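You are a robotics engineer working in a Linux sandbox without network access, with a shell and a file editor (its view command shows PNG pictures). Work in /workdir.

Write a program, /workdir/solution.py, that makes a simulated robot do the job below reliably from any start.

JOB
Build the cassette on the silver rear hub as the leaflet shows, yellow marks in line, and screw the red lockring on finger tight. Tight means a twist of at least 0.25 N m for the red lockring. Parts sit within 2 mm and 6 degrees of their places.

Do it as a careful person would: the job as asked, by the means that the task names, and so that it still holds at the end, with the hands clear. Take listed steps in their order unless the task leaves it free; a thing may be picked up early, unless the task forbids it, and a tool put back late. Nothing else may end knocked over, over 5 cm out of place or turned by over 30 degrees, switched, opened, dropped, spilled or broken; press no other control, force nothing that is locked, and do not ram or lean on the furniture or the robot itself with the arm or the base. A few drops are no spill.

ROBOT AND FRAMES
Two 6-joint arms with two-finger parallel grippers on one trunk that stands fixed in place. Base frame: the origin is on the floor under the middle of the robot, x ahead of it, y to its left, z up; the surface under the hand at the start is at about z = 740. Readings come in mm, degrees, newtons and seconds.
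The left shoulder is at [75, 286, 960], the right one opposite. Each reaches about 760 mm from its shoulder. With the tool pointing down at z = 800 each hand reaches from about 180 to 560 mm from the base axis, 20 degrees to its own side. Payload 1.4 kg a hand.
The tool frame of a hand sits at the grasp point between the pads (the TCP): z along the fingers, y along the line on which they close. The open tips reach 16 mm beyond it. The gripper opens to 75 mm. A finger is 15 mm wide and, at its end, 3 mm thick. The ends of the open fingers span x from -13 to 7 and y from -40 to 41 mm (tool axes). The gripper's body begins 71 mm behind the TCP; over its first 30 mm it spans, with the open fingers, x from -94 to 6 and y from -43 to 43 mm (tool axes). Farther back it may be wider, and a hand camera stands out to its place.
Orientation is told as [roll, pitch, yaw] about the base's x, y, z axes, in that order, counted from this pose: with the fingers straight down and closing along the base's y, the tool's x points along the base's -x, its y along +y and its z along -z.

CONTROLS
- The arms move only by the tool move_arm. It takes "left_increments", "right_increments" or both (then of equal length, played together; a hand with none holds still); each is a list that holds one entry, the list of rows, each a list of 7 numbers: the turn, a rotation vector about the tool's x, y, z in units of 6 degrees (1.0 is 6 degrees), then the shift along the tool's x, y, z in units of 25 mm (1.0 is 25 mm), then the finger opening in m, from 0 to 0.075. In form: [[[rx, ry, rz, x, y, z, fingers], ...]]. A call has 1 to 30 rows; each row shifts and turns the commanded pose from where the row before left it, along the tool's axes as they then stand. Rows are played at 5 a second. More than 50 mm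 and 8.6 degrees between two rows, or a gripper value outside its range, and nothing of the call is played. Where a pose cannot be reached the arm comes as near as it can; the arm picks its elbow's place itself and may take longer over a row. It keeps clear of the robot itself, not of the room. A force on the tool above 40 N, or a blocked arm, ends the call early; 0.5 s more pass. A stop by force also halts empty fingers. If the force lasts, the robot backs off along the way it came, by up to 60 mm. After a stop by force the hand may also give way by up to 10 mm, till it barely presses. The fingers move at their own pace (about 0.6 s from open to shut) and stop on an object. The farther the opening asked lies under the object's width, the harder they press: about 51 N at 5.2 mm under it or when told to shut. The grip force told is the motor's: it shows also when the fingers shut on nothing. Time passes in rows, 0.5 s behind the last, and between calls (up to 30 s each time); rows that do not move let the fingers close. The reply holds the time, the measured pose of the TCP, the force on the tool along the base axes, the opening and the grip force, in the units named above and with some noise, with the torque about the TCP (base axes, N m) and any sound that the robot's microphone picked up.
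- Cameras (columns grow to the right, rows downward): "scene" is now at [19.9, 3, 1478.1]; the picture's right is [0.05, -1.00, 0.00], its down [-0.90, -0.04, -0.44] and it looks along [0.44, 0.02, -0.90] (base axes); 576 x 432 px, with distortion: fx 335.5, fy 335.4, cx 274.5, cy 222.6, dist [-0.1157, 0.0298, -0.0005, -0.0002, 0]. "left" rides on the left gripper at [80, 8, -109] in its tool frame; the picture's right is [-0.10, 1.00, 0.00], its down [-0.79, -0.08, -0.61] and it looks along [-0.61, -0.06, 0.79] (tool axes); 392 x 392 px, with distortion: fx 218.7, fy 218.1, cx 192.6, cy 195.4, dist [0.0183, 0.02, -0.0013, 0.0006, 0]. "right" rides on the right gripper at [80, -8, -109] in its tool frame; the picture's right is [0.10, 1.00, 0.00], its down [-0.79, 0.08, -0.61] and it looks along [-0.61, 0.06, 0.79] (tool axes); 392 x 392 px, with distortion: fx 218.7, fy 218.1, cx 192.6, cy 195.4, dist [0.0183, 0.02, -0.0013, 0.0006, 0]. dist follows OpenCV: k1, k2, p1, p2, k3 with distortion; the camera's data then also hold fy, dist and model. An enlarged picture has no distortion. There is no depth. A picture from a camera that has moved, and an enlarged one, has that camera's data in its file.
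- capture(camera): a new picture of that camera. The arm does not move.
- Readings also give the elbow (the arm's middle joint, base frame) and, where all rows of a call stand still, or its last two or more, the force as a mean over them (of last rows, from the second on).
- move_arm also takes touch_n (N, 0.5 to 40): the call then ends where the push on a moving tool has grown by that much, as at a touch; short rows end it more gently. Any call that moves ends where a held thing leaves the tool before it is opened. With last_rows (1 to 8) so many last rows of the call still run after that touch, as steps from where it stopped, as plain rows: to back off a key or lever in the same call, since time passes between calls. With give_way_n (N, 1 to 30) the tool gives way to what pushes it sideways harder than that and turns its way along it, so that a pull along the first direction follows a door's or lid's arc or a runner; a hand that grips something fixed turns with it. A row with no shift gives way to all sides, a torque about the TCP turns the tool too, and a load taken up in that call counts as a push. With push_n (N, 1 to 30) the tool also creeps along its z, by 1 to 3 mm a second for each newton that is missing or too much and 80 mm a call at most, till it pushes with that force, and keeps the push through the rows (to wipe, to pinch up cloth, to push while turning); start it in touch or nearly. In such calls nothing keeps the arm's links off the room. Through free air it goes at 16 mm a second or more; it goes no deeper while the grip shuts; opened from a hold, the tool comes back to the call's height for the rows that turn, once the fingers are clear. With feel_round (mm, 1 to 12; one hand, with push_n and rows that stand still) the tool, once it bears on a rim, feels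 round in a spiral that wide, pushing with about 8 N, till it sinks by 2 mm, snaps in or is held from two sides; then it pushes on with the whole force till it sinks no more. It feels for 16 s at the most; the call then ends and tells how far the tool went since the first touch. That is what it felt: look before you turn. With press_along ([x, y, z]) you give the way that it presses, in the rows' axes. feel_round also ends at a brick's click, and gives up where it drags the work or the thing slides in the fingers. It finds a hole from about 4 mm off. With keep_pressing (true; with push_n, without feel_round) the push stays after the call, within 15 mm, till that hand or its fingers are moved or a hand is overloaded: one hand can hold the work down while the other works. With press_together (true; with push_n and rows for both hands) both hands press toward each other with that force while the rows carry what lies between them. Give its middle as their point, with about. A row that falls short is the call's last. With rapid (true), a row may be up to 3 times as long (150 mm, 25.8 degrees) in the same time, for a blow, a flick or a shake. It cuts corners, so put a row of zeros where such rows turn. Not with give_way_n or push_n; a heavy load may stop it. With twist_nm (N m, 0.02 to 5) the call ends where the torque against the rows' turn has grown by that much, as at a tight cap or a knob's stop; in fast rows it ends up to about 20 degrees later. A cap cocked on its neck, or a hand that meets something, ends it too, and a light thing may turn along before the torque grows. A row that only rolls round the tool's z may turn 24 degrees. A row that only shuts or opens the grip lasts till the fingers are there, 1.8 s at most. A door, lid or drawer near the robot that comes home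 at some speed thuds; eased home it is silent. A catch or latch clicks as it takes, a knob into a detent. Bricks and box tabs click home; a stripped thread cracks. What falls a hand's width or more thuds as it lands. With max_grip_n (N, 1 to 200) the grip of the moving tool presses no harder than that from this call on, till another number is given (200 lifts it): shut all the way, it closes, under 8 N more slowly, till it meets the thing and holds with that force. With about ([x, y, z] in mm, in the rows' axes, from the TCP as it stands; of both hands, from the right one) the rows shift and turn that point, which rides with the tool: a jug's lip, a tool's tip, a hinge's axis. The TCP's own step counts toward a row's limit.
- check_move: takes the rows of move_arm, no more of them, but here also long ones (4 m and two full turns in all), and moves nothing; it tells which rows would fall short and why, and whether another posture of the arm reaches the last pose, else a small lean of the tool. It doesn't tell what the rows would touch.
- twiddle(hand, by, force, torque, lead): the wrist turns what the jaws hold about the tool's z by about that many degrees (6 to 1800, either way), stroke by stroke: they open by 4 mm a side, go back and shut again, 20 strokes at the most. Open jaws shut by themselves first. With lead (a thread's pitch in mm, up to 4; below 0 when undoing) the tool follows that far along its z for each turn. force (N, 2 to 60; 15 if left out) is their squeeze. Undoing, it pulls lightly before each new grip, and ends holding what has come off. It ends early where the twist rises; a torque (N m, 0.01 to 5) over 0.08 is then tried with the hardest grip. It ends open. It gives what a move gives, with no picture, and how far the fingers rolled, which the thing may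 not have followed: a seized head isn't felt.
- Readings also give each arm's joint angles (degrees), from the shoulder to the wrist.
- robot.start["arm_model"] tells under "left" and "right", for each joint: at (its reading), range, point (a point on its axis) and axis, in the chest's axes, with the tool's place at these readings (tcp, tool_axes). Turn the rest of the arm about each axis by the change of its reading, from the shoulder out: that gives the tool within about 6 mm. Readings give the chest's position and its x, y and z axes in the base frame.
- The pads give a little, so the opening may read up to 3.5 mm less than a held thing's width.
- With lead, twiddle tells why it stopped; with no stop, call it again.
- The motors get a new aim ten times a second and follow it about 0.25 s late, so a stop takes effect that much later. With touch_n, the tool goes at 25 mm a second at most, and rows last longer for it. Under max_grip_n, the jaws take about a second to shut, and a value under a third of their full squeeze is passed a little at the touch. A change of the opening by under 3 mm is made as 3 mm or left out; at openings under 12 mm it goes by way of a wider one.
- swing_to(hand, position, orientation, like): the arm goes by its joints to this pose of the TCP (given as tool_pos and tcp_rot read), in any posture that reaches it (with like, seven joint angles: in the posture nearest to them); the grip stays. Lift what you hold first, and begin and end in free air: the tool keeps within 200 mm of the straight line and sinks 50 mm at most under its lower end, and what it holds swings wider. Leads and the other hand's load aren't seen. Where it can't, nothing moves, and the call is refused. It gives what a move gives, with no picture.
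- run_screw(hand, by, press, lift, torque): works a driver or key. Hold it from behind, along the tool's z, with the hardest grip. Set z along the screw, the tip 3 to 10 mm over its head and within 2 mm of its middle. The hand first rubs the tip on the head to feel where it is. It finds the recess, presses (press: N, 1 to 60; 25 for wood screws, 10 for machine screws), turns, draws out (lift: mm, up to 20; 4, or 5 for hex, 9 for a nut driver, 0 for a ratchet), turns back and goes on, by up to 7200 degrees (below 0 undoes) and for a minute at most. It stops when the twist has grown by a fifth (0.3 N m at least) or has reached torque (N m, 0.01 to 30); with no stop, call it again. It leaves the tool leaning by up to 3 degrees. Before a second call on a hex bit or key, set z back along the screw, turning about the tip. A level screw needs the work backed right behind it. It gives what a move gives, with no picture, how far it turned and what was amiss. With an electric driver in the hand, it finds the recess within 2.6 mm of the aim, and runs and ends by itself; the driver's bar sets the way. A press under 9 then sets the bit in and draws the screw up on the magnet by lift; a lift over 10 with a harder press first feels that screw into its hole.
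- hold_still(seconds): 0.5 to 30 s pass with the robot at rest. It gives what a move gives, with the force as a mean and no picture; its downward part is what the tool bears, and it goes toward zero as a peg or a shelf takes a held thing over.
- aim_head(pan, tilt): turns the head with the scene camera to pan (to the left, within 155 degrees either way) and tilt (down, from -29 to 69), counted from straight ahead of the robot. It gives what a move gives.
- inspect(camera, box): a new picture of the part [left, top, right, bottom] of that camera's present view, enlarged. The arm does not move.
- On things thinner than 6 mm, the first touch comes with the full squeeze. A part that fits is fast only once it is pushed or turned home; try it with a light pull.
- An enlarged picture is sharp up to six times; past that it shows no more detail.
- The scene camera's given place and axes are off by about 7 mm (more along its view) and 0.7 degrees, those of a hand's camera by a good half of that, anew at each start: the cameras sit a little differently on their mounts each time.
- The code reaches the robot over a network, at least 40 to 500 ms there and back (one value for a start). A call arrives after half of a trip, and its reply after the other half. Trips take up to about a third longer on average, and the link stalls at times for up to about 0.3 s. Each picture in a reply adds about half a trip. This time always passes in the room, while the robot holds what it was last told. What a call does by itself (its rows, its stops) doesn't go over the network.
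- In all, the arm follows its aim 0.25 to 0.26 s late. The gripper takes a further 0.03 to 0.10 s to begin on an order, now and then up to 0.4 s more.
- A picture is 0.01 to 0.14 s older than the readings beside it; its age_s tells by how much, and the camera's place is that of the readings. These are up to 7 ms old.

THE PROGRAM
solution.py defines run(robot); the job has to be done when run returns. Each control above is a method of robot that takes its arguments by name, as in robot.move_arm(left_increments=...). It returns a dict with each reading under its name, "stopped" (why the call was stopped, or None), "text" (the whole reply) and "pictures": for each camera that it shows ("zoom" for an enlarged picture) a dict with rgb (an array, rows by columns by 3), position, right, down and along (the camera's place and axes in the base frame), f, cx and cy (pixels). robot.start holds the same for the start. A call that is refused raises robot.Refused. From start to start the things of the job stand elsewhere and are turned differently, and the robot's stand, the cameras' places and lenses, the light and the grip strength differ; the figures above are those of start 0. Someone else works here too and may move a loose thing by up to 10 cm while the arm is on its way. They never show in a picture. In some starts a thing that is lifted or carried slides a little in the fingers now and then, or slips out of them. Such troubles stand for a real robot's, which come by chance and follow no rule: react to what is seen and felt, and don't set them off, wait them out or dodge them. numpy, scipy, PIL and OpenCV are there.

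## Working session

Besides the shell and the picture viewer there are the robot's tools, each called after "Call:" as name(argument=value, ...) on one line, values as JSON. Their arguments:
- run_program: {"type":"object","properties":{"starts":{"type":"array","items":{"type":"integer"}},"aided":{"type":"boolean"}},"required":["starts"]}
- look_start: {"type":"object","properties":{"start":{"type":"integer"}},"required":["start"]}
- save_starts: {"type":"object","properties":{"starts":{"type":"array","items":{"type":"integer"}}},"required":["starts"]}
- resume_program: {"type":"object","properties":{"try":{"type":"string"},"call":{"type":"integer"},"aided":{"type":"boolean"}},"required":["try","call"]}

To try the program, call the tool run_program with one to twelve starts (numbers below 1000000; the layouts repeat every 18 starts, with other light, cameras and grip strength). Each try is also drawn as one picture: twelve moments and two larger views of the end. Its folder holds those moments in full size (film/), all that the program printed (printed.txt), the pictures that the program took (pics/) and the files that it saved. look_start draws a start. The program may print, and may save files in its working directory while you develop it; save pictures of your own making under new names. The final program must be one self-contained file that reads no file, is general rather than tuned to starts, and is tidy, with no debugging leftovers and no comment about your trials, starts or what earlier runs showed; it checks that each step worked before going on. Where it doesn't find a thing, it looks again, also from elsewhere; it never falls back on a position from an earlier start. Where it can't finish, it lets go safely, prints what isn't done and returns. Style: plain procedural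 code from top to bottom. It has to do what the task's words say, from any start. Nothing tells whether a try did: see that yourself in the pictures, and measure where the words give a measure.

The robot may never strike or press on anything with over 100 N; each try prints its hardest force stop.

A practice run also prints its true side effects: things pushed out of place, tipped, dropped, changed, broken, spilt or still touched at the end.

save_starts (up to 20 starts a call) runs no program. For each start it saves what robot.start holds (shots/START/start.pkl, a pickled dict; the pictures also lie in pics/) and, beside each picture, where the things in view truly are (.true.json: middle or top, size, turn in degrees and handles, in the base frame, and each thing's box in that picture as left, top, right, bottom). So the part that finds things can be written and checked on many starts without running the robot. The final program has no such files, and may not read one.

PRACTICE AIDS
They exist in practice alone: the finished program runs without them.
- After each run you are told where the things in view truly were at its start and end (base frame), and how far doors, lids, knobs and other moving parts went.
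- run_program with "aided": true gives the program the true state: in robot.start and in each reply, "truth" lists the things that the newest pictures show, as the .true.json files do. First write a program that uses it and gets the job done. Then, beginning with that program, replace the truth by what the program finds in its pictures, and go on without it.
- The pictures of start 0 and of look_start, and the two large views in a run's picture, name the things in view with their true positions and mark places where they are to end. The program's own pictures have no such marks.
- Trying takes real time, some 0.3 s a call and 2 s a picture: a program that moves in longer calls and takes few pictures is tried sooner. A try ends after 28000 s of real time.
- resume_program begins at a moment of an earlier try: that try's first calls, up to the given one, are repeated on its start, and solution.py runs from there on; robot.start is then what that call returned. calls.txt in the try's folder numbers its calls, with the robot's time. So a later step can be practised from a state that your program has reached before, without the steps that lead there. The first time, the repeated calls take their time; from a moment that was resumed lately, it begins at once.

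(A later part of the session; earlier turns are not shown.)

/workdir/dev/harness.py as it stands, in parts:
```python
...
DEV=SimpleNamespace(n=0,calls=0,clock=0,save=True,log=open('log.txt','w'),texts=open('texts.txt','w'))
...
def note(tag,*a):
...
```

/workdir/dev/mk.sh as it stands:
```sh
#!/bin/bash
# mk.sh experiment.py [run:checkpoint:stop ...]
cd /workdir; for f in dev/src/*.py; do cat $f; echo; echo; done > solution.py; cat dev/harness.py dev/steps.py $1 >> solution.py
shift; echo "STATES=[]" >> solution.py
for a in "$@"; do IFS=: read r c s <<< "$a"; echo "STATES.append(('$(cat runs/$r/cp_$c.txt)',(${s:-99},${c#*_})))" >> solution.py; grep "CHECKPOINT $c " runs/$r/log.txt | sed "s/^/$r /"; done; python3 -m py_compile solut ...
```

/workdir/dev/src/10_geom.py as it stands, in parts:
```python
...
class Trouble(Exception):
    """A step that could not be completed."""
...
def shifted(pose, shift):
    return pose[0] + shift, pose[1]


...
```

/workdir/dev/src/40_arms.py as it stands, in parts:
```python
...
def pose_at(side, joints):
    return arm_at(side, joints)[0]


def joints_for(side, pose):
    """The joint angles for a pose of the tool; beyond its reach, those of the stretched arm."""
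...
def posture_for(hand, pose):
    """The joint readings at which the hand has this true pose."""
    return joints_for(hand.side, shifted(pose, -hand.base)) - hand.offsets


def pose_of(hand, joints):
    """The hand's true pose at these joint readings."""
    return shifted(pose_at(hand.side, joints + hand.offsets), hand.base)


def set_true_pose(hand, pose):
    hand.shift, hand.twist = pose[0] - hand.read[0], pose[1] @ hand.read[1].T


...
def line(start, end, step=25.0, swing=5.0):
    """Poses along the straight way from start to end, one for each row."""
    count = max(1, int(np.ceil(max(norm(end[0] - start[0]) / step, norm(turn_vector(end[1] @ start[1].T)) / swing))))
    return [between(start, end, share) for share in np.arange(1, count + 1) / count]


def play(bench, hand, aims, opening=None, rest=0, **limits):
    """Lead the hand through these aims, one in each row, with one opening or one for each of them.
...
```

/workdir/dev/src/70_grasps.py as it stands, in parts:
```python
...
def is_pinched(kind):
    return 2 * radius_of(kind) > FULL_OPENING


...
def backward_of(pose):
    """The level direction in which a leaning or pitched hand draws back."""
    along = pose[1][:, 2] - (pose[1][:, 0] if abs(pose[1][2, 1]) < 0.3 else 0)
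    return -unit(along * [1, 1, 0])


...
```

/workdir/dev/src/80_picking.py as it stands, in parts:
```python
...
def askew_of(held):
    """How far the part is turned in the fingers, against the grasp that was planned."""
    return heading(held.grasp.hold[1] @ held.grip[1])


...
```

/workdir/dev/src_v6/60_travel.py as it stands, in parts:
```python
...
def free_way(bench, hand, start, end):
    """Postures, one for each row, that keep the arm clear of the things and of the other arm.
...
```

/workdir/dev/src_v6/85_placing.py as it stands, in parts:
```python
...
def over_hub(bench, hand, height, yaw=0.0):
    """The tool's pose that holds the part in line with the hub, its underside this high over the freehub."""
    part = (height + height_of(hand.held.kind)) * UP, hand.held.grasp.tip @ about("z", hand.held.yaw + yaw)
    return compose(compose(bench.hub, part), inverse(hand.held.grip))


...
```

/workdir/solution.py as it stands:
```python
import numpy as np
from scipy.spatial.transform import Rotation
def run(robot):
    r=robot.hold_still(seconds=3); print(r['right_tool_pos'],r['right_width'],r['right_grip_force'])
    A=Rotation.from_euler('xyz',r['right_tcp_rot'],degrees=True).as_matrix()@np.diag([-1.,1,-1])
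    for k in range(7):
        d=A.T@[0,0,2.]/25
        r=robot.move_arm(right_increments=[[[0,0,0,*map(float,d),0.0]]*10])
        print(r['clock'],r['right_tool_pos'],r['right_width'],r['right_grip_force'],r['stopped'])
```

```bash
cd /workdir; cat dev/src/82_fallen.py dev/src/85_placing.py
```

```text
# ---------------------------------------------------------------- getting a fallen part back
# Nothing gets under a part that lies on the board. It is taken from above, across its rim or by
# its wall with one finger in the bore, and set on its pedestal again.

FALLEN_DEPTH = 2.5
FLATTEST_LEAN = 42
MOTOR_REACH = 55.0


def lies_on(part, home):
    near = norm((part.pose[0] - home.pose[0])[:2]) < 12
    return near and part.kind == home.kind and tilt_of(part.pose[1]) < (14 if is_pinched(part.kind) else 10)


def at_home(bench, part):
    return not bench.homes or any(lies_on(part, home) for home in bench.homes)


def empty_homes(bench, parts, kind):
    return [home for home in bench.homes if home.kind == kind and not any(lies_on(part, home) for part in parts)]


def with_fallen(bench, found, kinds):
    """The found parts that are on their pedestals, and the rest of these kinds as far as they
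    show where something was seen astray or along the way from an empty pedestal to the hub."""
    parts = [part for part in found if at_home(bench, part)]
    for home in sorted(bench.homes, key=lambda home: -norm(home.pose[0] - bench.hub[0])):
        missing = sum(part.kind == home.kind for part in parts) < kinds.count(home.kind)
        if missing and not any(lies_on(part, home) for part in parts):
            route = (bench.hub[0] - home.pose[0]) * [1, 1, 0]
            places = [part.pose[0] for part in found if part.kind == home.kind and not at_home(bench, part)]
            places += [home.pose[0] + along * unit(route) - 7 * UP for along in np.arange(10, norm(route), 70)]
            parts += filter(None, [find_fallen(bench, home.kind, places, parts)])
    return parts


def fallen_grasps(kind):
    """Ways to take a fallen part: the tool's pose in its frame, the width gripped, the side of the finger that is in
    the bore, and how the part is tipped over its pedestal. A hand on the wall may dip its outer finger deeper."""
    bore, rim = 16.5 if kind == "spacer" else 15.5, radius_of(kind)
    ways = [] if kind == "lockring" else list(product((1, -1), (0, 12), range(0, FLATTEST_LEAN + 1, 6)))
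    ways += [(0, 0, lean) for lean in range(0, 67, 6) if 2 * rim + 8 < FULL_OPENING]
    for azimuth, (side, dip, lean) in product(range(0, 360, 10), ways):
        width = (rim - bore) * np.cos(np.radians(dip)) if side else 2 * rim
        place, axes = rim_grasp(kind, azimuth, lean, FALLEN_DEPTH)
        rolled = turn(polar(side * dip, azimuth))
        take = polar(-side * bore, azimuth + 90) + rolled @ (place + polar(-side * width / 2, azimuth + 90)), rolled @ axes
        yield SimpleNamespace(take=take, width=width, opening=min(width + 11, FULL_OPENING), bore_side=side,
                              tip=turn(polar(max(lean - FLATTEST_LEAN, 0), azimuth + 90)),
                              score=0.12 * dip - 0.2 * lean - 8 * abs(side))


def hold_on_edge(kind, grasp, pose, posts):
    """How far the fingers reach down past the part's top face before one of them comes to rest on something."""
    fingers = np.vstack([FINGER_FACE + [0, side * (span / 2 + 1.5), 0] for side in (1, -1) for span in (grasp.width, grasp.opening)])
    fingers = fingers @ pose[1].T + pose[0]
    over = np.linalg.norm(fingers[:, None, :2] - posts[:, :2], axis=2) < posts[:, 3] + 1.5
    return rim_height_of(kind) + FALLEN_DEPTH - ((posts[:, 2] - fingers[:, 2:]) * over).max()


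def plan_retrieval(bench, part, home):
    """The grasp that leaves the most room where the part lies and over its pedestal, and is unlike those that missed."""
    posts, eye, grasps = obstacles(bench, part), eye_of(bench, "scene")[0], []
    posts[0, 2] = min(lowest_of(part), bench.floor + 3)
    for hand in bench.hands.values():
        for grasp in fallen_grasps(part.kind):
            places = part.pose, (home.pose[0], home.pose[1] @ grasp.tip)
            poses = [shifted(compose(place, grasp.take), lift * UP) for place in places for lift in (0, 60)]
            found = postures_for(hand, poses)
            if not found:
                continue
            balls = [arm_balls(hand, joints, grasp.opening) for joints in found[0][::2]]
            gap = min(min(gap_to_posts(arm[BODY], posts), gap_to_posts(arm[WRIST], posts) - MOTOR_REACH) for arm in balls)
            hold = hold_on_edge(part.kind, grasp, poses[0], posts)
            again = sum(norm(difference(poses[0], missed)) < 25 for missed in bench.missed)
            grasp.score += (0.5 * min(found[1], 14) + min(gap, 8) + 5 * np.clip(hold, -6, 3.5) - 10 * again
                            + 4 * share_in_sight(hand, part.kind, found[0][2], home.pose[0], eye))
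            grasp.hand = hand
            grasp.info = np.array([found[1], gap, hold, grasp.bore_side, grasp.take[1][2, 1] * 57, tilt_of(grasp.tip)])  # note
            if gap > 1:
                grasps.append(grasp)
    if not grasps:
        raise Trouble(f"neither hand can get at the fallen {name_of(part.kind)}")
    return max(grasps, key=lambda grasp: grasp.score)


def come_to_fallen(bench, part, home):
    """Bring a hand over a fallen part and let its camera tell how the part lies. Gives the grasp."""
    for span in (16, 8, 8):
        grasp = plan_retrieval(bench, part, home)
        hand, waiting = grasp.hand, shifted(compose(part.pose, grasp.take), 40 * UP)
        if norm(difference(waiting, true_pose(hand))) < 15 and hand.opening == grasp.opening:
            break
        note("RETRIEVE", part.kind, hand.name, grasp.info, tilt_of(-grasp.take[1]))
        park(bench, bench.hands[OTHER[hand.name]])
        travel(bench, hand, waiting, grasp.opening)
        view = look(bench, hand.name, part.pose[0], radius_of(part.kind) + span + 4)
        seen, share = fit_part([view], part.kind, part.pose, [span] * 3 + [8] * 3, span, span / 2, 8, CLEAR_MARK)
        note("fallen", view, [(part_outline(part.kind), seen)], share, difference(seen, part.pose))
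        if share < SURE_SHARE:
            raise Trouble(f"the fallen {name_of(part.kind)} can't be made out")
        part.pose = seen
    return grasp


def take_fallen(bench, part, grasp):
    """Sink the fingers past the part's edges, as far as what lies under it allows, and shut them."""
    hand, target, normal = grasp.hand, compose(part.pose, grasp.take), part.pose[1][:, 2]
    try:
        close_in(bench, hand, part, shifted(target, 9 * normal), 2.0)
        for sinking in (0, 2, 4):
            settle(bench, hand, shifted(target, -sinking * normal))
            sight_part(bench, hand, part, 4)
            note("sunk", difference(target, true_pose(hand)))
            if (true_pose(hand)[0] - target[0]) @ normal < 1.5:
                break
        place, axes = relative(true_pose(hand), part.pose)
        play(bench, hand, [], 0.0, rest=5, max_grip_n=200)
        note("fallen grip", hand.width, grasp.width)
        if abs(hand.width + 1.5 - grasp.width) > 3 or hand.width < EMPTY_WIDTH:
            raise Trouble(f"the fingers missed the fallen {name_of(part.kind)}")
    except Trouble:
        bench.missed.append(target)
        play(bench, hand, [], grasp.opening, rest=3)
        glide(bench, hand, shifted(target, 40 * UP))
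        raise
    hand.held = SimpleNamespace(kind=part.kind, grip=(np.array([place[0], inverse(grasp.take)[0][1], place[2]]), axes))
    bench.parts = [other for other in bench.parts if other is not part]


def way_from_under(part, others):
    """The shift in its own plane that draws a fallen part out from under the others."""
    shift = np.zeros(3)
    for other in others:
        away = part.pose[1] @ ((part.pose[0] - other.pose[0]) @ part.pose[1] * [1, 1, 0])
        overlap = radius_of(part.kind) + radius_of(other.kind) + 5 - norm(away)
        if overlap > 0 and part.pose[0][2] - radius_of(part.kind) * unit(away)[2] < other.pose[0][2] - 4:
            shift += overlap * unit(away)
    return shift


def retrieve(bench, part):
    """Set a fallen part on its pedestal. A finger in its bore comes to rest on the pedestal's stub."""
    home = min(empty_homes(bench, bench.parts, part.kind), key=lambda home: norm(home.pose[0] - part.pose[0]))
    grasp = come_to_fallen(bench, part, home)
    hand = grasp.hand
    take_fallen(bench, part, grasp)

    def over_home(lift):
        place, axes = compose((home.pose[0], home.pose[1] @ grasp.tip), inverse(hand.held.grip))
        finger = place + axes @ (FINGER_CORNER + [0, grasp.bore_side * grasp.width / 2, 0])
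        rise = home.pose[0][2] + STUB_HEIGHT - finger[2] if grasp.bore_side else 0.7 * radius_of(part.kind) * norm(grasp.tip[2, :2])
        return place + (lift + rise) * UP, axes

    try:
        drawn = shifted(hand.aim, way_from_under(part, bench.parts) + 2 * UP)
        play(bench, hand, line(hand.aim, drawn, 3) + line(drawn, shifted(drawn, 55 * UP), 6), rest=1)
        travel(bench, hand, over_home(30))
        for lift in (12, 7, 7, 7, -1, -1, -1):
            settle(bench, hand, over_home(lift))
            guess = compose(true_pose(hand), hand.held.grip)
            view = look(bench, "scene", guess[0], radius_of(part.kind) + 16)
            seen, share = fit_part([view], part.kind, guess, [8, 8, 1, 2, 2, 3], 8)
            note("over home", view, [(part_outline(part.kind), seen)], share, difference(seen, guess), difference(seen, home.pose))
            hand.held.grip = relative(true_pose(hand), seen if share > SURE_SHARE else guess)
            if lift < 0 and norm((over_home(0)[0] - true_pose(hand)[0])[:2]) < 1.2:
                break
    except Trouble:
        glide(bench, hand, shifted(true_pose(hand), min(over_home(0)[0][2] - true_pose(hand)[0][2], 0) * UP))
        raise
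    finally:
        hand.held = None
        play(bench, hand, [], grasp.opening, rest=3)
        glide(bench, hand, shifted(true_pose(hand), 40 * UP))
# ---------------------------------------------------------------- putting a part on the hub

HELD_SHARE = 0.33
ON_HUB_SHARE = 0.5
STRADDLE = 39.0


def look_at_hub(bench, camera, span):
    """A view of the hub, in which the part that is being put on hides what lies behind it."""
    view = look(bench, camera, bench.hub[0] - 14 * UP, (62 if bench.stack else 45) + span)
    parts = [(hand.held.kind, compose(true_pose(hand), hand.held.grip)) for hand in bench.hands.values() if hand.held]
    parts += [(bench.loose.kind, bench.loose.pose)] if bench.loose else []
    tests = [view["hidden"]] + [hidden_by_part(kind, pose, view["pose"][0]) for kind, pose in parts]
    return {**view, "hidden": lambda points: np.any([test(points) for test in tests], axis=0)}


def sight_hub(bench):
    """Fit the hub anew in the scene camera."""
    outline = hub_outline(bench.stack)
    view = look_at_hub(bench, "scene", 0)
    pose, share = locate([view], outline, bench.hub, [3, 3, 3, 0.3, 0.3, 3], 6)
    note("hub scene", view, [(outline, pose)], share, difference(pose, bench.hub))
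    if share < SURE_SHARE:
        raise Trouble("the hub is not where it was")
    bench.hub = pose


def bearings_from_hub(bench, hand, span):
    """Look at the hub with the hand's camera and correct the hand's true pose by it. Gives the view."""
    outline = hub_outline(bench.stack)
    view = look_at_hub(bench, hand.name, span)
    seen, share = locate([view], outline, bench.hub, *leeway(span), spin=min(span / 4, 5))
    note("hub hand", view, [(outline, seen)], share, difference(seen, bench.hub))
    if share < HELD_SHARE:
        raise Trouble(f"the {hand.name} hand's camera can't make out the hub")
    take_bearings(hand, seen, bench.hub, span)
    eye = eye_of(bench, hand.name)
    return {**view, "pose": eye, "hidden": hidden_by_hands(bench, eye[0])}


def watch_hub(bench, hand, postures):
    """Bring this hand's camera to bear on the hub, out of the way of the other arm's postures."""
    go_and_watch(bench, hand, postures)
    sight_hub(bench)
    bearings_from_hub(bench, hand, 20 if hand.sightings else 50)
    bearings_from_hub(bench, hand, 4)


def settle_by_hub(bench, hand, target, tolerance):
    """Settle at a pose beside the hub, and correct it till the hand's camera agrees."""
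    for _ in range(8):
        settle(bench, hand, target)
        bearings_from_hub(bench, hand, 4)
        if (np.abs(target[0] - true_pose(hand)[0]) < tolerance).all():
            return


def sight_held(bench, hand, span):
    """Find the held part near the hub, and so its place in the hand."""
    kind = hand.held.kind
    views = [] if is_pinched(kind) else [bearings_from_hub(bench, hand, span)]
    guess = compose(true_pose(hand), hand.held.grip)
    views += [look(bench, camera, guess[0], radius_of(kind) + span + 8) for camera in ("scene", OTHER[hand.name])]
    seen, share = fit_part(views, kind, guess, *leeway(span), CLEAR_MARK if span > 10 else None)
    note("held", views, [(part_outline(kind), seen)], share, difference(seen, guess))
    if share < HELD_SHARE or not is_gripping(hand, kind):
        raise Trouble(f"the {name_of(kind)} can't be made out in the hand")
    hand.held.grip = relative(true_pose(hand), seen)
    note("on hub", *held_on_hub(bench, hand))


def over_hub(bench, hand, height, yaw=0.0):
    """The tool's pose that holds the part in line with the hub, its underside this high over the freehub."""
    part = (height + height_of(hand.held.kind)) * UP, hand.held.grasp.tip @ about("z", hand.held.yaw + yaw)
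    return compose(compose(bench.hub, part), inverse(hand.held.grip))


def held_on_hub(bench, hand):
    """Where the held part's underside is in the hub's frame, and how far it is turned out of line."""
    place, axes = relative(bench.hub, compose(true_pose(hand), hand.held.grip))
    return place - height_of(hand.held.kind) * axes[:, 2], turn_vector(hand.held.grasp.tip.T @ axes @ about("z", -hand.held.yaw))


def line_up(bench, hand):
    """Bring the held part in line with the hub, just over the freehub."""
    for _ in range(6):
        settle(bench, hand, over_hub(bench, hand, 3))
        sight_held(bench, hand, 3)
        place, rotation = held_on_hub(bench, hand)
        if norm(place[:2]) < 0.9 and norm(rotation[:2]) < 1.5 and (abs(rotation[2]) < 0.7 or hand.held.kind not in SPROCKETS):
            return


def lower(bench, hand, start, end, step=0.6, circling=0.0, twisting=0.0, aside=(0, 0, 0)):
    """Lower the held part with a tremble, circling and twisting that much, with the aim that far aside.
    Gives the place it has got to in the hub's frame."""
    def aim_at(height, yaw=0.0, shift=0.0):
        return reading_for(hand, shifted(over_hub(bench, hand, height, yaw), bench.hub[1] @ aside + shift))

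    heights = np.linspace(start, end, max(int(abs(start - end) / step), 18 if circling else 6))
    aims = [aim_at(height, twisting * np.sin(0.7 * row), polar(circling, 47 * row)) for row, height in enumerate(heights)]
    play(bench, hand, trembling(hand, aims + [aim_at(end)] * 4, [1.4] * len(aims) + [1.2, 1.0, 0.8, 0]))
    note("lower", end, *held_on_hub(bench, hand), hand.force)
    return held_on_hub(bench, hand)[0]


def slide_on(bench, hand):
    """Work the held part onto the splines and down to where it can be let go. Tells whether it went on.
    A part that bears on the freehub's rim skates aside as the arm gives, so the aim is set against that."""
    goal = release_height(bench, hand.held.kind)
    entered = max(goal, -2.4)
    place, aside = lower(bench, hand, 3, -8), np.zeros(3)
    for circling, twisting in ((1.0, 1.0), (1.5, 1.5), (2.5, 2.5)):
        if place[2] > entered:
            aside -= place * [1, 1, 0]
            place = lower(bench, hand, -8, -8, circling=circling, twisting=twisting, aside=aside)
    if place[2] < entered and goal < -6:
        lower(bench, hand, -8, min(goal - 0.5, -8), 1.2)
    elif aside.any():
        glide(bench, hand, over_hub(bench, hand, -8))
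    sight_held(bench, hand, 3)
    place, _ = held_on_hub(bench, hand)
    return place[2] < -1.9 and norm(place[:2]) < 1.6


def let_go(bench, hand, way_out):
    """Open the fingers and draw them away from the part. Under a pinched one they have only the room that the stack leaves."""
    kind = hand.held.kind
    bench.loose, hand.held = SimpleNamespace(kind=kind, pose=compose(true_pose(hand), hand.held.grip)), None
    opening = min(FULL_OPENING, 2 * radius_of(kind) + 12)
    play(bench, hand, [], (8.0 if bench.stack else PINCH_OPENING) if is_pinched(kind) else opening, rest=3)
    aims = [shifted(hand.aim, share * way_out) for share in np.linspace(0.15, 1, 10) ** 1.5]
    play(bench, hand, trembling(hand, aims, np.linspace(1.3, 0, 10)), rest=1)


def sight_on_hub(bench, kind, cameras):
    """The pose of a part that has been let go on the freehub, or None if it isn't seen there."""
    level = stack_top(bench.stack) + height_of(kind)
    views = [look(bench, camera, bench.hub[0] + (level + 3) * UP, radius_of(kind) + 16) for camera in cameras]
    fits = []
    for rise in np.arange(0, 3 - level, 3.0).tolist() or [0]:
        outline = on_hub_outline(kind, level + rise)
        for tip in [np.zeros(3), *polar(9, np.arange(0, 360, 45))]:
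            guess = compose(bench.hub, ((level + rise) * UP, turn(tip)))
            fits.append(refine(views, outline, guess, [1, 1, 4, 4, 4, 3]))
        if max(share for _, share in fits) > 0.7:
            break
    seen, share = max(fits, key=lambda fit: fit[1])
    note("seated", views, [(outline, seen)], share, relative(bench.hub, seen)[0] - level * UP, turn_vector(relative(bench.hub, seen)[1]))
    return seen if share > ON_HUB_SHARE else None


def press_flat(bench, hand, part):
    """Press a part that has stuck on the splines down onto the stack, with a fingertip on each side of the freehub."""
    def straddling(axes, height):
        return bench.hub[0] + height * UP - axes @ FINGER_CORNER, axes

    posts, choices = obstacles(bench), []
    high, seat = relative(bench.hub, part.pose)[0][2] + 4, stack_top(bench.stack) + height_of(part.kind)
    for azimuth, lean in product(range(0, 360, 10), range(5, 46, 5)):
        axes = leaning(azimuth, lean)
        found = postures_for(hand, [straddling(axes, height) for height in (seat, seat - 20, 30)])
        if found and gap_to_posts(arm_balls(hand, found[0][0], STRADDLE)[BODY], posts) > 8:
            choices.append((100 * abs(axes[:, 1] @ part.pose[1][:, 2]) + 0.5 * min(found[1], 12) - 0.1 * lean, axes, found[0]))
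    if not choices:
        raise Trouble(f"the {hand.name} hand can't press the {name_of(part.kind)} down")
    _, axes, postures = max(choices, key=lambda choice: choice[0])
    watch_hub(bench, bench.hands[OTHER[hand.name]], postures)
    travel(bench, hand, straddling(axes, 30), STRADDLE)
    bearings_from_hub(bench, hand, 12)
    settle_by_hub(bench, hand, straddling(axes, max(high + 6, 4)), 1.5)
    heights = np.r_[np.arange(max(high + 6, 4), seat - 20, -2.0), np.full(6, seat - 20)]
    play(bench, hand, trembling(hand, [reading_for(hand, straddling(axes, height)) for height in heights], 1.2))
    glide(bench, hand, straddling(axes, 30))


def see_seated(bench, hand, kind):
    """See that the part lies flat on the stack, and press it down where it doesn't."""
    for presses_left in (3, 2, 1, 0):
        seen = sight_on_hub(bench, kind, ("scene", OTHER[hand.name]))
        if seen is None:
            raise Trouble(f"the {name_of(kind)} can't be made out on the hub")
        bench.loose, (place, axes) = SimpleNamespace(kind=kind, pose=seen), relative(bench.hub, seen)
        if kind == "lockring" or abs(place[2] - stack_top(bench.stack + [kind])) < 1.8 and tilt_of(axes) < 3:
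            return
        if presses_left:
            press_flat(bench, hand, bench.loose)
    raise Trouble(f"the {name_of(kind)} doesn't lie flat on the stack")


def room_on_hub(bench, hand, yaw):
    """The room that the arm has to lower the held part when that is turned this far out of line."""
    if abs(wrap(yaw - askew_of(hand.held))) > 30:
        return -np.inf
    heights = (19, release_height(bench, hand.held.kind))
    return min(room_of(posture_for(hand, over_hub(bench, hand, height, yaw - hand.held.yaw))) for height in heights)


def approach(bench, hand, yaw):
    """Come down to just over the axle, with the held part turned this far out of line."""
    hand.held.yaw = yaw
    settle(bench, hand, over_hub(bench, hand, 19), trust=0.8)
    sight_held(bench, hand, 5)


def rest_on_splines(bench, hand):
    """Set the held sprocket, which is turned out of line, on the ends of the splines and round the freehub's rim."""
    for _ in range(6):
        line_up(bench, hand)
        aside = -lower(bench, hand, 3, -4) * [1, 1, 0]
        lower(bench, hand, -4, -4, circling=1.0, aside=aside)
        sight_held(bench, hand, 3)
        place, _ = held_on_hub(bench, hand)
        if norm(place[:2]) < 1.3 and place[2] < 0.8:
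            return
    raise Trouble(f"the {name_of(hand.held.kind)} doesn't rest safely on the hub")


def pinch_anew(bench, hand):
    """Rest a sprocket that sits askew in the fingers on the hub, and pinch it further round."""
    held, askew = hand.held, askew_of(hand.held)
    yaws = [yaw for yaw in askew + np.arange(-28, 29, 2) if abs(yaw) > 6 and room_on_hub(bench, hand, yaw) > 2] or [askew]
    approach(bench, hand, min(yaws, key=abs))
    rest_on_splines(bench, hand)
    resting = compose(true_pose(hand), held.grip)
    play(bench, hand, [], 36.0, rest=3)
    for askew in np.linspace(0, held.yaw, 8):
        held.grip = askew_grip(held.grasp, askew)
        if room_on_hub(bench, hand, held.yaw) > 2:
            break
    play(bench, hand, trembling(hand, line(hand.aim, reading_for(hand, over_hub(bench, hand, 3)), 2, 2), 1.5))
    for height in (3, 1, 0):
        settle(bench, hand, over_hub(bench, hand, height), trust=0.7)
    held.grip = relative(true_pose(hand), resting)
    play(bench, hand, [], 0.0, rest=5, max_grip_n=200)
    lower(bench, hand, 0, 19, 2.0)
    sight_held(bench, hand, 12)


def carry_to_hub(bench, hand):
    """Bring the held part over the hub with its mark to the stripe."""
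    hand.held.yaw = askew_of(hand.held)
    travel(bench, hand, over_hub(bench, hand, 36))
    sight_held(bench, hand, 20)
    for _ in range(8):
        worth_a_new_grip = is_pinched(hand.held.kind) and abs(askew_of(hand.held)) > 8
        note("room", room_on_hub(bench, hand, 0), askew_of(hand.held))
        if room_on_hub(bench, hand, 0) > (3 if worth_a_new_grip else -1):
            return approach(bench, hand, 0.0)
        if is_pinched(hand.held.kind):
            pinch_anew(bench, hand)
    raise Trouble(f"the {name_of(hand.held.kind)} sits too far askew in the fingers")


def put_on_splines(bench, hand):
    """Slide the held sprocket or spacer onto the freehub and let it go."""
    for _ in range(3):
        line_up(bench, hand)
        if slide_on(bench, hand):
            return let_go(bench, hand, bench.hub[1] @ hand.held.grasp.way_out)
    raise Trouble(f"the {name_of(hand.held.kind)} doesn't go onto the splines")
```

```bash
cd /workdir; cat dev/src/88_lockring.py dev/src/90_job.py; cat dev/harness.py dev/full.py dev/res.py dev/e_drop.py
```

```text
# ---------------------------------------------------------------- screwing the lockring on
# The arms can't stand upright over the hub, so a leaning hand turns the ring in strokes round the hub's axis.

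THREAD_PITCH = 1.0
TIGHTENING_TWIST = 0.6
STROKE_STEP = 5
STROKE_OPENING = 58.0
SEATED_RING_TOP = stack_top(LEAFLET_ORDER[:-1]) + rim_height_of("lockring")


def start_thread(bench, hand):
    """Set the held lockring on the freehub and turn it in under a light push, as far as the arm allows."""
    line_up(bench, hand)
    lower(bench, hand, 3, -3)
    aims = []
    for angle in range(4, 61, 4):
        pose = over_hub(bench, hand, -3, -angle)
        if room_of(posture_for(hand, pose)) < 5 or room_of(posture_for(hand, shifted(pose, 45 * UP))) < 2:
            break
        aims.append(reading_for(hand, pose))
    play(bench, hand, aims, rest=1, twist_nm=TIGHTENING_TWIST)
    sight_held(bench, hand, 3)
    place, rotation = held_on_hub(bench, hand)
    if norm(place[:2]) > 1.6 or place[2] > 4 or norm(rotation[:2]) > 4:
        raise Trouble("the lockring doesn't sit on its thread")
    let_go(bench, hand, 45 * UP)


def ring_grasp(bench, top, azimuth, lean):
    return compose((bench.hub[0] + top * bench.hub[1][:, 2], np.eye(3)), rim_grasp("lockring", azimuth, lean, TIP_DEPTH["lockring"]))


def plan_strokes(bench):
    """The hand, its lean and its azimuths, clockwise, for a long stroke that has room."""
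    posts, plans = obstacles(bench), []
    for hand, lean in product(bench.hands.values(), range(10, 46, 5)):
        azimuths, rooms = list(range(180, -180, -STROKE_STEP)), []
        for azimuth in azimuths:
            joints = posture_for(hand, ring_grasp(bench, SEATED_RING_TOP + 5, azimuth, lean))
            free = gap_to_posts(arm_balls(hand, joints, STROKE_OPENING)[BODY], posts) > 15
            rooms.append(room_of(joints) * free)
        for first, count in product(range(len(azimuths) - 26), range(6, 27)):
            if min(rooms[first:first + count]) > 5:
                score = count + 0.5 * min(rooms[first], 16) - 0.15 * lean
                plans.append((score, hand, lean, azimuths[first:first + count]))
    if not plans:
        raise Trouble("neither hand has room to turn the lockring")
    return max(plans, key=lambda plan: plan[0])[1:]


def sight_ring(bench, hand, span):
    """Correct the hand's true pose by the cassette, and give the height of the lockring's top over the freehub."""
    view, outline = bearings_from_hub(bench, hand, span), part_outline("lockring")
    guesses = [compose(bench.hub, ((SEATED_RING_TOP + rise) * UP, np.eye(3))) for rise in range(0, 9, 2)]
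    seen, share = max((refine([view], outline, guess, [0.5, 0.5, 3, 0.5, 0.5, 0.5]) for guess in guesses), key=lambda fit: fit[1])
    note("ring", view, [(outline, seen)], share, relative(bench.hub, seen)[0])
    if share < SURE_SHARE:
        raise Trouble("the lockring can't be made out on the hub")
    return relative(bench.hub, seen)[0][2]


def stroke(bench, hand, top, lean, azimuths):
    """Take hold of the ring, turn it, and swing back. Gives how far it turned, and whether the twist stopped it."""
    spare = np.clip(top - SEATED_RING_TOP, 0, 3) / 2
    start = ring_grasp(bench, top - spare, azimuths[0], lean)
    settle_by_hub(bench, hand, start, [2.0, 2.0, 0.9 + spare])
    with suppress(Trouble):
        play(bench, hand, [], 0.0, rest=3, max_grip_n=200)
    reached, resisted = 0, False
    note("ring grip", hand.width, true_pose(hand)[0] - start[0])
    correction = joints_for(hand.side, reading_for(hand, start)) - posture_for(hand, start)

    def aim_at(azimuth, rise):
        return pose_at(hand.side, posture_for(hand, ring_grasp(bench, top - spare + rise, azimuth, lean)) + correction)

    if is_gripping(hand, "lockring"):
        sinking = [aim_at(azimuth, THREAD_PITCH * (azimuth - azimuths[0]) / 360 - 0.5) for azimuth in azimuths[1:]]
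        with suppress(Trouble):
            resisted = play(bench, hand, sinking, twist_nm=TIGHTENING_TWIST) and is_gripping(hand, "lockring")
        reached = int(np.argmin([norm(turn_vector(aim_at(a, 0)[1].T @ hand.read[1])) for a in azimuths]))
        note("stroke", reached * STROKE_STEP, resisted, hand.width, hand.force, hand.torque * 100)
    play(bench, hand, [hand.aim] * 3 + [aim_at(azimuth, 4) for azimuth in azimuths[reached::-1]], STROKE_OPENING)
    return reached * STROKE_STEP, resisted


def screw_down(bench):
    """Turn the lockring till it is down on the cassette and meets the tightening twist, and does so again."""
    hand, lean, azimuths = plan_strokes(bench)
    note("strokes", hand.name, lean, azimuths[0], azimuths[-1])
    top = stack_top(LEAFLET_ORDER) + 1
    park(bench, bench.hands[OTHER[hand.name]])
    travel(bench, hand, ring_grasp(bench, top + 30, azimuths[0], lean), STROKE_OPENING)
    top = sight_ring(bench, hand, 15)
    glide(bench, hand, ring_grasp(bench, top + 8, azimuths[0], lean))
    top = lowest = sight_ring(bench, hand, 4)
    idle = stops = 0
    while idle < 14:
        turned_by, resisted = stroke(bench, hand, top, lean, azimuths)
        top = sight_ring(bench, hand, 4)
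        stops = (stops if turned_by < 30 else 0) + (resisted and top < SEATED_RING_TOP + 1.2)
        if stops == 2:
            glide(bench, hand, shifted(true_pose(hand), 40 * UP))
            return
        idle, lowest = (0, top) if top < lowest - 0.6 else (idle + 1, lowest)
    raise Trouble("the lockring doesn't draw down tight")
# ---------------------------------------------------------------- the job

HEAD_POSES = ((0, 62), (-14, 56), (14, 56))
TRIES = 5


def holding_hand(bench):
    return next((hand for hand in bench.hands.values() if hand.held), None)


def stand_back(bench):
    """Take both hands, with what they still hold, out of the scene camera's way."""
    for hand in sorted(bench.hands.values(), key=lambda hand: norm(hand.read[0] - (bench.hub or hand.read)[0])):
        if hand.held and hand.width < EMPTY_WIDTH:
            let_go(bench, hand, 10 * UP)
        if hand.held and norm(held_on_hub(bench, hand)[0][:2]) < 30:
            aims = line(hand.aim, shifted(hand.aim, max(38 - held_on_hub(bench, hand)[0][2], 0) * UP), 2.5)
            play(bench, hand, trembling(hand, aims, np.linspace(1.4, 0, len(aims))), rest=1)
        with suppress(Trouble):
            park(bench, hand)
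    for hand in bench.hands.values():
        park(bench, hand)


def survey(bench):
    """Find the hub and the parts that aren't on it or in a hand, turning the head if any is missing."""
    parts = None
    for pan, tilt in HEAD_POSES:
        aim_head(bench, pan, tilt)
        plan = plan_view(bench)
        hub = find_hub(bench, plan)
        if hub:
            bench.hub = hub
            under_way = holding_hand(bench) or bench.loose and sight_on_hub(bench, bench.loose.kind, ["scene"])
            kinds = LEAFLET_ORDER[len(bench.stack) + bool(under_way):]
            parts = with_fallen(bench, find_parts(bench, plan, kinds), kinds)
            if len(parts) == len(kinds):
                bench.loose = bench.loose if under_way else None
                break
    if parts is None:
        raise Trouble("the hub can't be found")
    for part in parts:
        if part.kind not in SPROCKETS:
            part.pose = part.pose[0], part.pose[1] @ about("z", heading(bench.hub[1]) - heading(part.pose[1]))
    levels = [part.pose[0][2] for part in parts if part.kind in SPROCKETS]
    if not bench.homes and levels:
        bench.floor = np.median(levels) - 22
        bench.homes = [SimpleNamespace(kind=part.kind, pose=part.pose) for part in parts]
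    bench.parts = parts
    note("survey", len(parts), bench.hub[0], heading(bench.hub[1]), bench.floor)


def take_stock(bench):
    """Stand back and see how things lie. Parts that have fallen go back on their pedestals."""
    for _ in range(4):
        stand_back(bench)
        survey(bench)
        fallen = [part for part in bench.parts if not at_home(bench, part)]
        if not fallen or holding_hand(bench):
            return
        retrieve(bench, max(fallen, key=lambda part: part.pose[0][2]))
    raise Trouble(f"the {name_of(fallen[0].kind)} doesn't stay on its pedestal")


def fetch(bench, kind):
    """Pick up the nearest part of this kind, planning anew if the hand's camera sees it turned otherwise."""
    parts = [part for part in bench.parts if part.kind == kind]
    if not parts:
        raise Trouble(f"the {name_of(kind)} can't be found")
    part, failed = min(parts, key=lambda part: norm(part.pose[0] - bench.hub[0])), bench.grasp
    for _ in range(3):
        bench.grasp, planned = plan_grasp(bench, part, failed), part.pose
        hand, take = bench.grasp.hand, bench.grasp.take
        note("PART", kind, hand.name, bench.grasp.info, tilt_of(bench.grasp.tip), bench.grasp.askew, np.degrees(np.arcsin(-take[1][2, 2])))
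        watch_hub(bench, bench.hands[OTHER[hand.name]], bench.grasp.postures)
        travel(bench, hand, shifted(way_in(part, take)[0], 15 * UP), opening_for(kind, take))
        sight_part(bench, hand, part, 22)
        if part.pose is planned:
            break
    pick(bench, part, bench.grasp)


def put_on(bench, kind):
    """Take up the step for this part where it stands: fetch it, put it on the hub and see it seated."""
    if holding_hand(bench) or bench.loose:
        watch_hub(bench, bench.hands[OTHER[bench.grasp.hand.name]], bench.grasp.postures[:4])
    else:
        fetch(bench, kind)
    hand = bench.grasp.hand
    if hand.held:
        carry_to_hub(bench, hand)
        (start_thread if kind == "lockring" else put_on_splines)(bench, hand)
    see_seated(bench, hand, kind)
    bench.stack.append(kind)
    bench.grasp = bench.loose = None


def work_through(bench):
    """Do the leaflet's steps in their order. After any trouble stand back, look again and go on from there."""
    failures = 0
    while True:
        checkpoint(bench, f"{len(bench.stack)}_{failures}")  # note
        try:
            if failures > 1 and holding_hand(bench) and not is_pinched(holding_hand(bench).held.kind):
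                stand_back(bench)
                if holding_hand(bench):
                    put_back(bench, holding_hand(bench))
            if failures or bench.hub is None:
                take_stock(bench)
            for hand in bench.hands.values():
                if not hand.sightings:
                    other = bench.hands[OTHER[hand.name]]
                    watch_hub(bench, hand, [joints_for(other.side, other.read)])
            if len(bench.stack) == len(LEAFLET_ORDER):
                return screw_down(bench)
            put_on(bench, LEAFLET_ORDER[len(bench.stack)])
            failures = 0
        except (Trouble, bench.robot.Refused) as trouble:
            failures += 1
            note("TROUBLE", trouble)
            truth(bench, "")  # note
            if failures == TRIES:
                raise
            print(f"Looking again, because {trouble}.")


def run(robot):
    bench = new_bench(robot)
    try:
        stand_back(bench)
        for hand in bench.hands.values():
            calibrate_camera(bench, hand)
        work_through(bench)
        print("The cassette is built and the lockring is tight.")
    except (Trouble, robot.Refused) as trouble:
        undone = [f"putting on the {name_of(kind)}" for kind in LEAFLET_ORDER[len(bench.stack):]]
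        print(f"Stopped, because {trouble}. Not done: {', '.join(undone + ['tightening the lockring'])}.")
    with suppress(Trouble, robot.Refused):
        stand_back(bench)
        if holding_hand(bench):
            put_back(bench, holding_hand(bench))
            stand_back(bench)
import pickle,time,base64,zlib,os
np.set_printoptions(precision=1,suppress=True,linewidth=200)
DEV=SimpleNamespace(n=0,calls=0,clock=0,save=True,log=open('log.txt','w'),texts=open('texts.txt','w'))
def fmt(v):
    return f'{v:.2f}' if isinstance(v,(float,np.floating)) else str(v)
def note(tag,*a):
    if a and isinstance(a[0],(dict,list)):
        views,items=a[:2]; a=a[2:]; name=tag
        for view in views if isinstance(views,list) else [views]:
            DEV.n+=1; tag=f'{name} #{DEV.n}'
            os.makedirs('fit',exist_ok=True)
            im=((view['image']/255.)**.7*255).astype(np.uint8); im=cv2.resize(im,None,fx=1.5,fy=1.5,interpolation=cv2.INTER_CUBIC)
            for outline,pose in items:
                P,u,n,w=projected_edges(view,outline,pose)
                if len(P):
                    o,s=nearest_edges(view,u,n,1.5)
                    for p,b,c in zip(u,o,s): cv2.circle(im,tuple(int(round((v+.5)*12-4)) for v in p),7,(0,255,0) if abs(b)<.8 and c>.3 else (255,0,0),-1,cv2.LINE_AA,3)
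            cv2.putText(im,tag,(5,18),0,.6,(255,255,0),2); cv2.imwrite(f'fit_{DEV.n:03d}.jpg',im[...,::-1])
            pickle.dump(({k:v for k,v in view.items() if k not in('image','edge maps','hidden')},view['image'].astype(np.uint8),[p for _,p in items]),open(f'fit_{DEV.n:03d}.pkl','wb'))
    print(f'[{DEV.calls} {DEV.clock:.0f}s]',tag,*map(fmt,a),file=DEV.log,flush=True)
class Counting:
    def __init__(s,r): s.r=r; s.start=r.start; s.Refused=r.Refused
    def __getattr__(s,k):
        def f(**kw):
            r=getattr(s.r,k)(**kw); DEV.calls+=1; DEV.clock=r.get('clock',DEV.clock); DEV.last=r
            if r.get('stopped'): note('STOPPED',r['stopped'])
            if k=='move_arm':
                t=r['text']; i=t.find('clock'); h=' '.join(t[:i].split())
                j=[l for l in t[i:].split('\n') if l.strip() and not l.startswith(('clock','left_','right_','chest','head'))]
                print(DEV.calls,h,j,file=DEV.texts,flush=True)
            return r
        return f
def checkpoint(bench,name,**extra):
    robot,bench.robot=bench.robot,None; L=bench.lenses
    bench.lenses={k:{**v,'image':np.zeros(v['image'].shape,np.uint8)} for k,v in L.items()}
    open(f'cp_{name}.txt','w').write(base64.b64encode(zlib.compress(pickle.dumps((bench,extra,DEV.calls)))).decode())
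    bench.robot,bench.lenses=robot,L; note('CHECKPOINT',name,DEV.calls)
def restore(robot):
    r=robot.hold_still(seconds=0.5)
    S=[(pickle.loads(zlib.decompress(base64.b64decode(s))),stop) for s,stop in STATES]
    (bench,extra,DEV.calls),DEV.stop=min(S,key=lambda s:sum(norm(h.read[0]-r[h.name+'_tool_pos']) for h in s[0][0].hands.values())); bench.robot=Counting(robot); DEV.calls+=1
    for h in bench.hands.values():
        if h.held:
            h.held.__dict__.setdefault('yaw',0.); h.held.__dict__.setdefault('bearings',(h.shift,h.twist))
            if not hasattr(h.held,'home'): h.held.home=h.held.part.pose
    DEV.first_failures=extra.get('failures',0)
    bench.stack=[k[0] if isinstance(k,tuple) else k for k in bench.stack]
    for k in ('loose','grasp'): bench.__dict__.setdefault(k,None)
    bench.__dict__.setdefault('missed',[])
    if bench.grasp: bench.grasp.__dict__.setdefault('askew',0)
    if not hasattr(bench,'homes'):
        bench.homes=[SimpleNamespace(kind=p.kind,pose=p.pose) for p in bench.parts]+[SimpleNamespace(kind=h.held.kind,pose=h.held.home) for h in bench.hands.values() if h.held]
    return bench,SimpleNamespace(**extra)
def snap(bench,cam,centre,radius,tag='snap'):
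    note(tag,look(bench,cam,centre,radius),[])
_stp=learn_true_pose
def learn_true_pose(hand,pose):
    _stp(hand,pose)
    with open('pairs.txt','a') as f: print(hand.side,int(hand.held is not None),DEV.calls,*np.r_[hand.read[0],turn_vector(hand.read[1]),pose[0],turn_vector(pose[1])].round(3),file=f)
def truth(bench,*names):
    r=bench.robot.capture(camera='scene')
    for t in r.get('truth',[]):
        if any(n in str(t.get('name',t)) for n in names): note('TRUTH',str({k:v for k,v in t.items() if k not in('box','size','handles')}))
TRIES=4
TRIES=4
class Enough(Exception): pass
_cp=checkpoint
def checkpoint(bench,name):
    _cp(bench,name)
    if len(bench.stack)>=DEV.stop[0]: raise Enough
def run(robot):
    bench,x=restore(robot)
    try:
        if DEV.stop[1]: take_stock(bench)
        work_through(bench); print('done')
    except Trouble as t: print('Not finished',t)
    except Enough: print('enough')
    stand_back(bench)
def brief(bench,kind,tag):
    r=bench.robot.capture(camera='scene')
    for t in r.get('truth',[]):
        if t['tilt']>2 or t['centre'][2]<765: note('TRUTH',tag,t['name'],t['centre'],t['yaw'],t['tilt'])
def run(robot):
    bench=new_bench(robot); seed=int(abs(robot.start['left_tool_pos'][0]*10)); rnd=np.random.default_rng(seed)
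    stand_back(bench)
    for hand in bench.hands.values(): calibrate_camera(bench,hand)
    take_stock(bench)
    for hand in bench.hands.values():
        other=bench.hands[OTHER[hand.name]]; watch_hub(bench,hand,[joints_for(other.side,other.read)])
    kinds=[28,24,21,19,17,15,13,11,'spacer','spacer']
    for i in rnd.permutation(len(kinds))[:4]:
        kind=kinds[i]; bench.grasp=None
        fetch(bench,kind); hand=bench.grasp.hand
        way=[pose_at(hand.side,j) for j in free_way(bench,hand,joints_for(hand.side,hand.aim),posture_for(hand,over_hub(bench,hand,36)))]
        n=int(rnd.integers(3,8))
        with suppress(Trouble): play(bench,hand,way[:n],[0]*(n-1)+[75.]); play(bench,hand,[],rest=3)
        set_true_pose(hand,pose_of(hand,joints_for(hand.side,hand.read)))
        if is_pinched(kind): play(bench,hand,line(hand.aim,shifted(hand.aim,30*backward_of(hand.aim)+15*UP)),rest=2)
        hand.held=None; note('DROP',kind,n); brief(bench,kind,'dropped'); checkpoint(bench,f'drop{kind}_1')
        for tries in range(3):
            try:
                take_stock(bench)
                if len(bench.parts)==15: note('RESULT ok',kind,tries); break
                note('RESULT missing',kind); tries=2; return
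            except Trouble as t: note('TROUBLE',t); brief(bench,kind,'trouble')
        else: note('RESULT failed',kind); return
        brief(bench,kind,'after')
```

```bash
cd /workdir; cat > dev/final.py <<'EOF'
"""Build the final solution.py from dev/src (no harness, no notes)."""
import glob,re,sys
text=''
for f in sorted(glob.glob('/workdir/dev/src/*.py')):
    text+=open(f).read().rstrip('\n')+'\n\n\n'
lines=[l for l in text.split('\n') if not l.strip().startswith('note(') and not l.rstrip().endswith('# note')]
text='\n'.join(lines).rstrip('\n')+'\n'
open(sys.argv[1] if sys.argv[1:] else '/workdir/solution.py','w').write(text)
compile(text,'solution.py','exec')
print(len(lines),'lines')
EOF
python3 dev/final.py; python3 dev/lint.py solution.py; grep -n "note(\|checkpoint\|truth\|DEV" solution.py; cat dev/lint.py | head -40; timeout 550 python3 dev/mc.py "range(0,4)" | tail -20
```

```text
2092 lines
unused local finger_outline {'eye'}
unused local pick {None}
unused local take_fallen {None}
unused local retrieve {None}
unused ['run']
import ast,builtins,sys
t=ast.parse(open(sys.argv[1]).read())
top=set(dir(builtins))
for n in t.body:
    for m in ([n] if isinstance(n,(ast.FunctionDef,ast.ClassDef)) else ast.walk(n)):
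        if isinstance(m,(ast.FunctionDef,ast.ClassDef)): top.add(m.name)
        elif isinstance(m,ast.alias): top.add((m.asname or m.name).split('.')[0])
        elif isinstance(m,ast.Name) and isinstance(m.ctx,ast.Store): top.add(m.id)
used={m.id for m in ast.walk(t) if isinstance(m,ast.Name) and isinstance(m.ctx,ast.Load)}
for f in t.body:
    if isinstance(f,ast.FunctionDef):
        loc={m.id for m in ast.walk(f) if isinstance(m,ast.Name) and isinstance(m.ctx,ast.Store)}|{m.arg for m in ast.walk(f) if isinstance(m,ast.arg)}|{m.name for m in ast.walk(f) if isinstance(m,(ast.FunctionDef,ast.ExceptHandler))}
        ld={m.id for m in ast.walk(f) if isinstance(m,ast.Name) and isinstance(m.ctx,ast.Load)}
        if ld-loc-top: print('UNDEFINED',f.name,ld-loc-top)
        if loc-ld-{f.name,'_'}: print('unused local',f.name,loc-ld-{f.name,'_'})
print('unused',sorted(top-set(dir(builtins))-used))
0 (435, -5) start48 14 5/21:room6,tier2
1 (485, -5) start49 13 
2 (435, -55) start50 13 5/21:askew18,r-3 9/17:tier2
3 (485, 95) start51 10 
```

```bash
cd /workdir; cat > dev/e_drop2.py <<'EOF'
TRIES=5
_carry=carry_to_hub
DEV.drops=None
def carry_to_hub(bench,hand):
    if DEV.drops is None:
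        DEV.rnd=np.random.default_rng(int(abs(bench.robot.start['left_tool_pos'][0]*10))+SEED)
        DEV.drops=set(DEV.rnd.permutation(15)[:NDROP].tolist()); note('DROPS',str(DEV.drops))
    k=len(bench.stack)
    if k in DEV.drops:
        DEV.drops.remove(k); kind=hand.held.kind
        hand.held.yaw=askew_of(hand.held)
        way=[pose_at(hand.side,j) for j in free_way(bench,hand,joints_for(hand.side,hand.aim),posture_for(hand,over_hub(bench,hand,36)))]
        n=int(DEV.rnd.integers(1,5))
        with suppress(Trouble): play(bench,hand,way[:n],[0]*(n-1)+[75.]); play(bench,hand,[],rest=3)
        set_true_pose(hand,pose_of(hand,joints_for(hand.side,hand.read)))
        if is_pinched(kind): play(bench,hand,line(hand.aim,shifted(hand.aim,25*backward_of(hand.aim)+15*UP)),rest=2)
        play(bench,hand,[],0.,rest=5)
        note('DROP',kind,n,hand.width)
        raise Trouble('forced drop')
    return _carry(bench,hand)
def truth(bench,*a):
    r=bench.robot.capture(camera='scene')
    for t in r.get('truth',[]):
        if t['tilt']>2 or t['centre'][2]<765 and 'hub' not in t['name']: note('TRUTH',t['name'],str(t['centre']),t['yaw'],t['tilt'])
SEED=0; NDROP=4
EOF
dev/mk.sh dev/e_drop2.py; cat dev/log.sh dev/stat.py dev/steps.py | head -60
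```

```text
#!/bin/bash
# log.sh run [pattern to drop]
R=$(ls -d /workdir/runs/$1* | head -1); cat $R/log.txt | grep -Ev "${2:-zzzz}" | sed 's/  */ /g;s/\[ /[/g;s/ \]/]/g'; tail -2 $R/printed.txt
import sys,glob,re,numpy as np
np.set_printoptions(precision=1,suppress=True,linewidth=200)
def vecs(l): return [np.array(v.split(),float) for v in re.findall(r'\[([-\d. e+]+)\]',l[l.index(']')+1:])]
for R in sorted(glob.glob(f'/workdir/runs/{sys.argv[1]}*')):
    out=[];kind=None;mins={};first=False;L=0
    for l in open(R+'/log.txt'):
        w=l.split()
        if len(w)<3: continue
        if w[2]=='PART': kind=w[3]; first=True; L=0
        m=re.search(r'\] (held|sight|hub hand|hub scene|seated|ring) #(\d+) ([\d.]+)',l)
        if m:
            k,n,s=m.group(1),m.group(2),float(m.group(3))
            if s<mins.get(k,(9,))[0]: mins[k]=(s,n)
            if k=='held':
                d=vecs(l)[0]
                lim=(16,6) if first and kind in('28','24','21','19') else (3,3)
                if np.linalg.norm(d[:3])>lim[0] or np.linalg.norm(d[3:5 if kind in('spacer','lockring') else 6])>lim[1]: out.append(f'{kind}#{n}{"f"*first}{d}')
                first=False
            if k=='seated':
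                a,b=vecs(l)
                if abs(a[2])>1.5 or np.linalg.norm(b[:2])>2.5: out.append(f'SEAT {kind}#{n} {a[2]} {b[:2]}')
        if w[2]=='lower' and w[3]=='-8':
            L+=1
            if L>3: out.append(f'L{kind}')
    print(R[-7:],' '.join(f'{k} {s}#{n}' for k,(s,n) in mins.items())); print('    ',re.sub(r' +',' ','; '.join(out)))
_nb=new_bench
def new_bench(robot): return _nb(Counting(robot))
```

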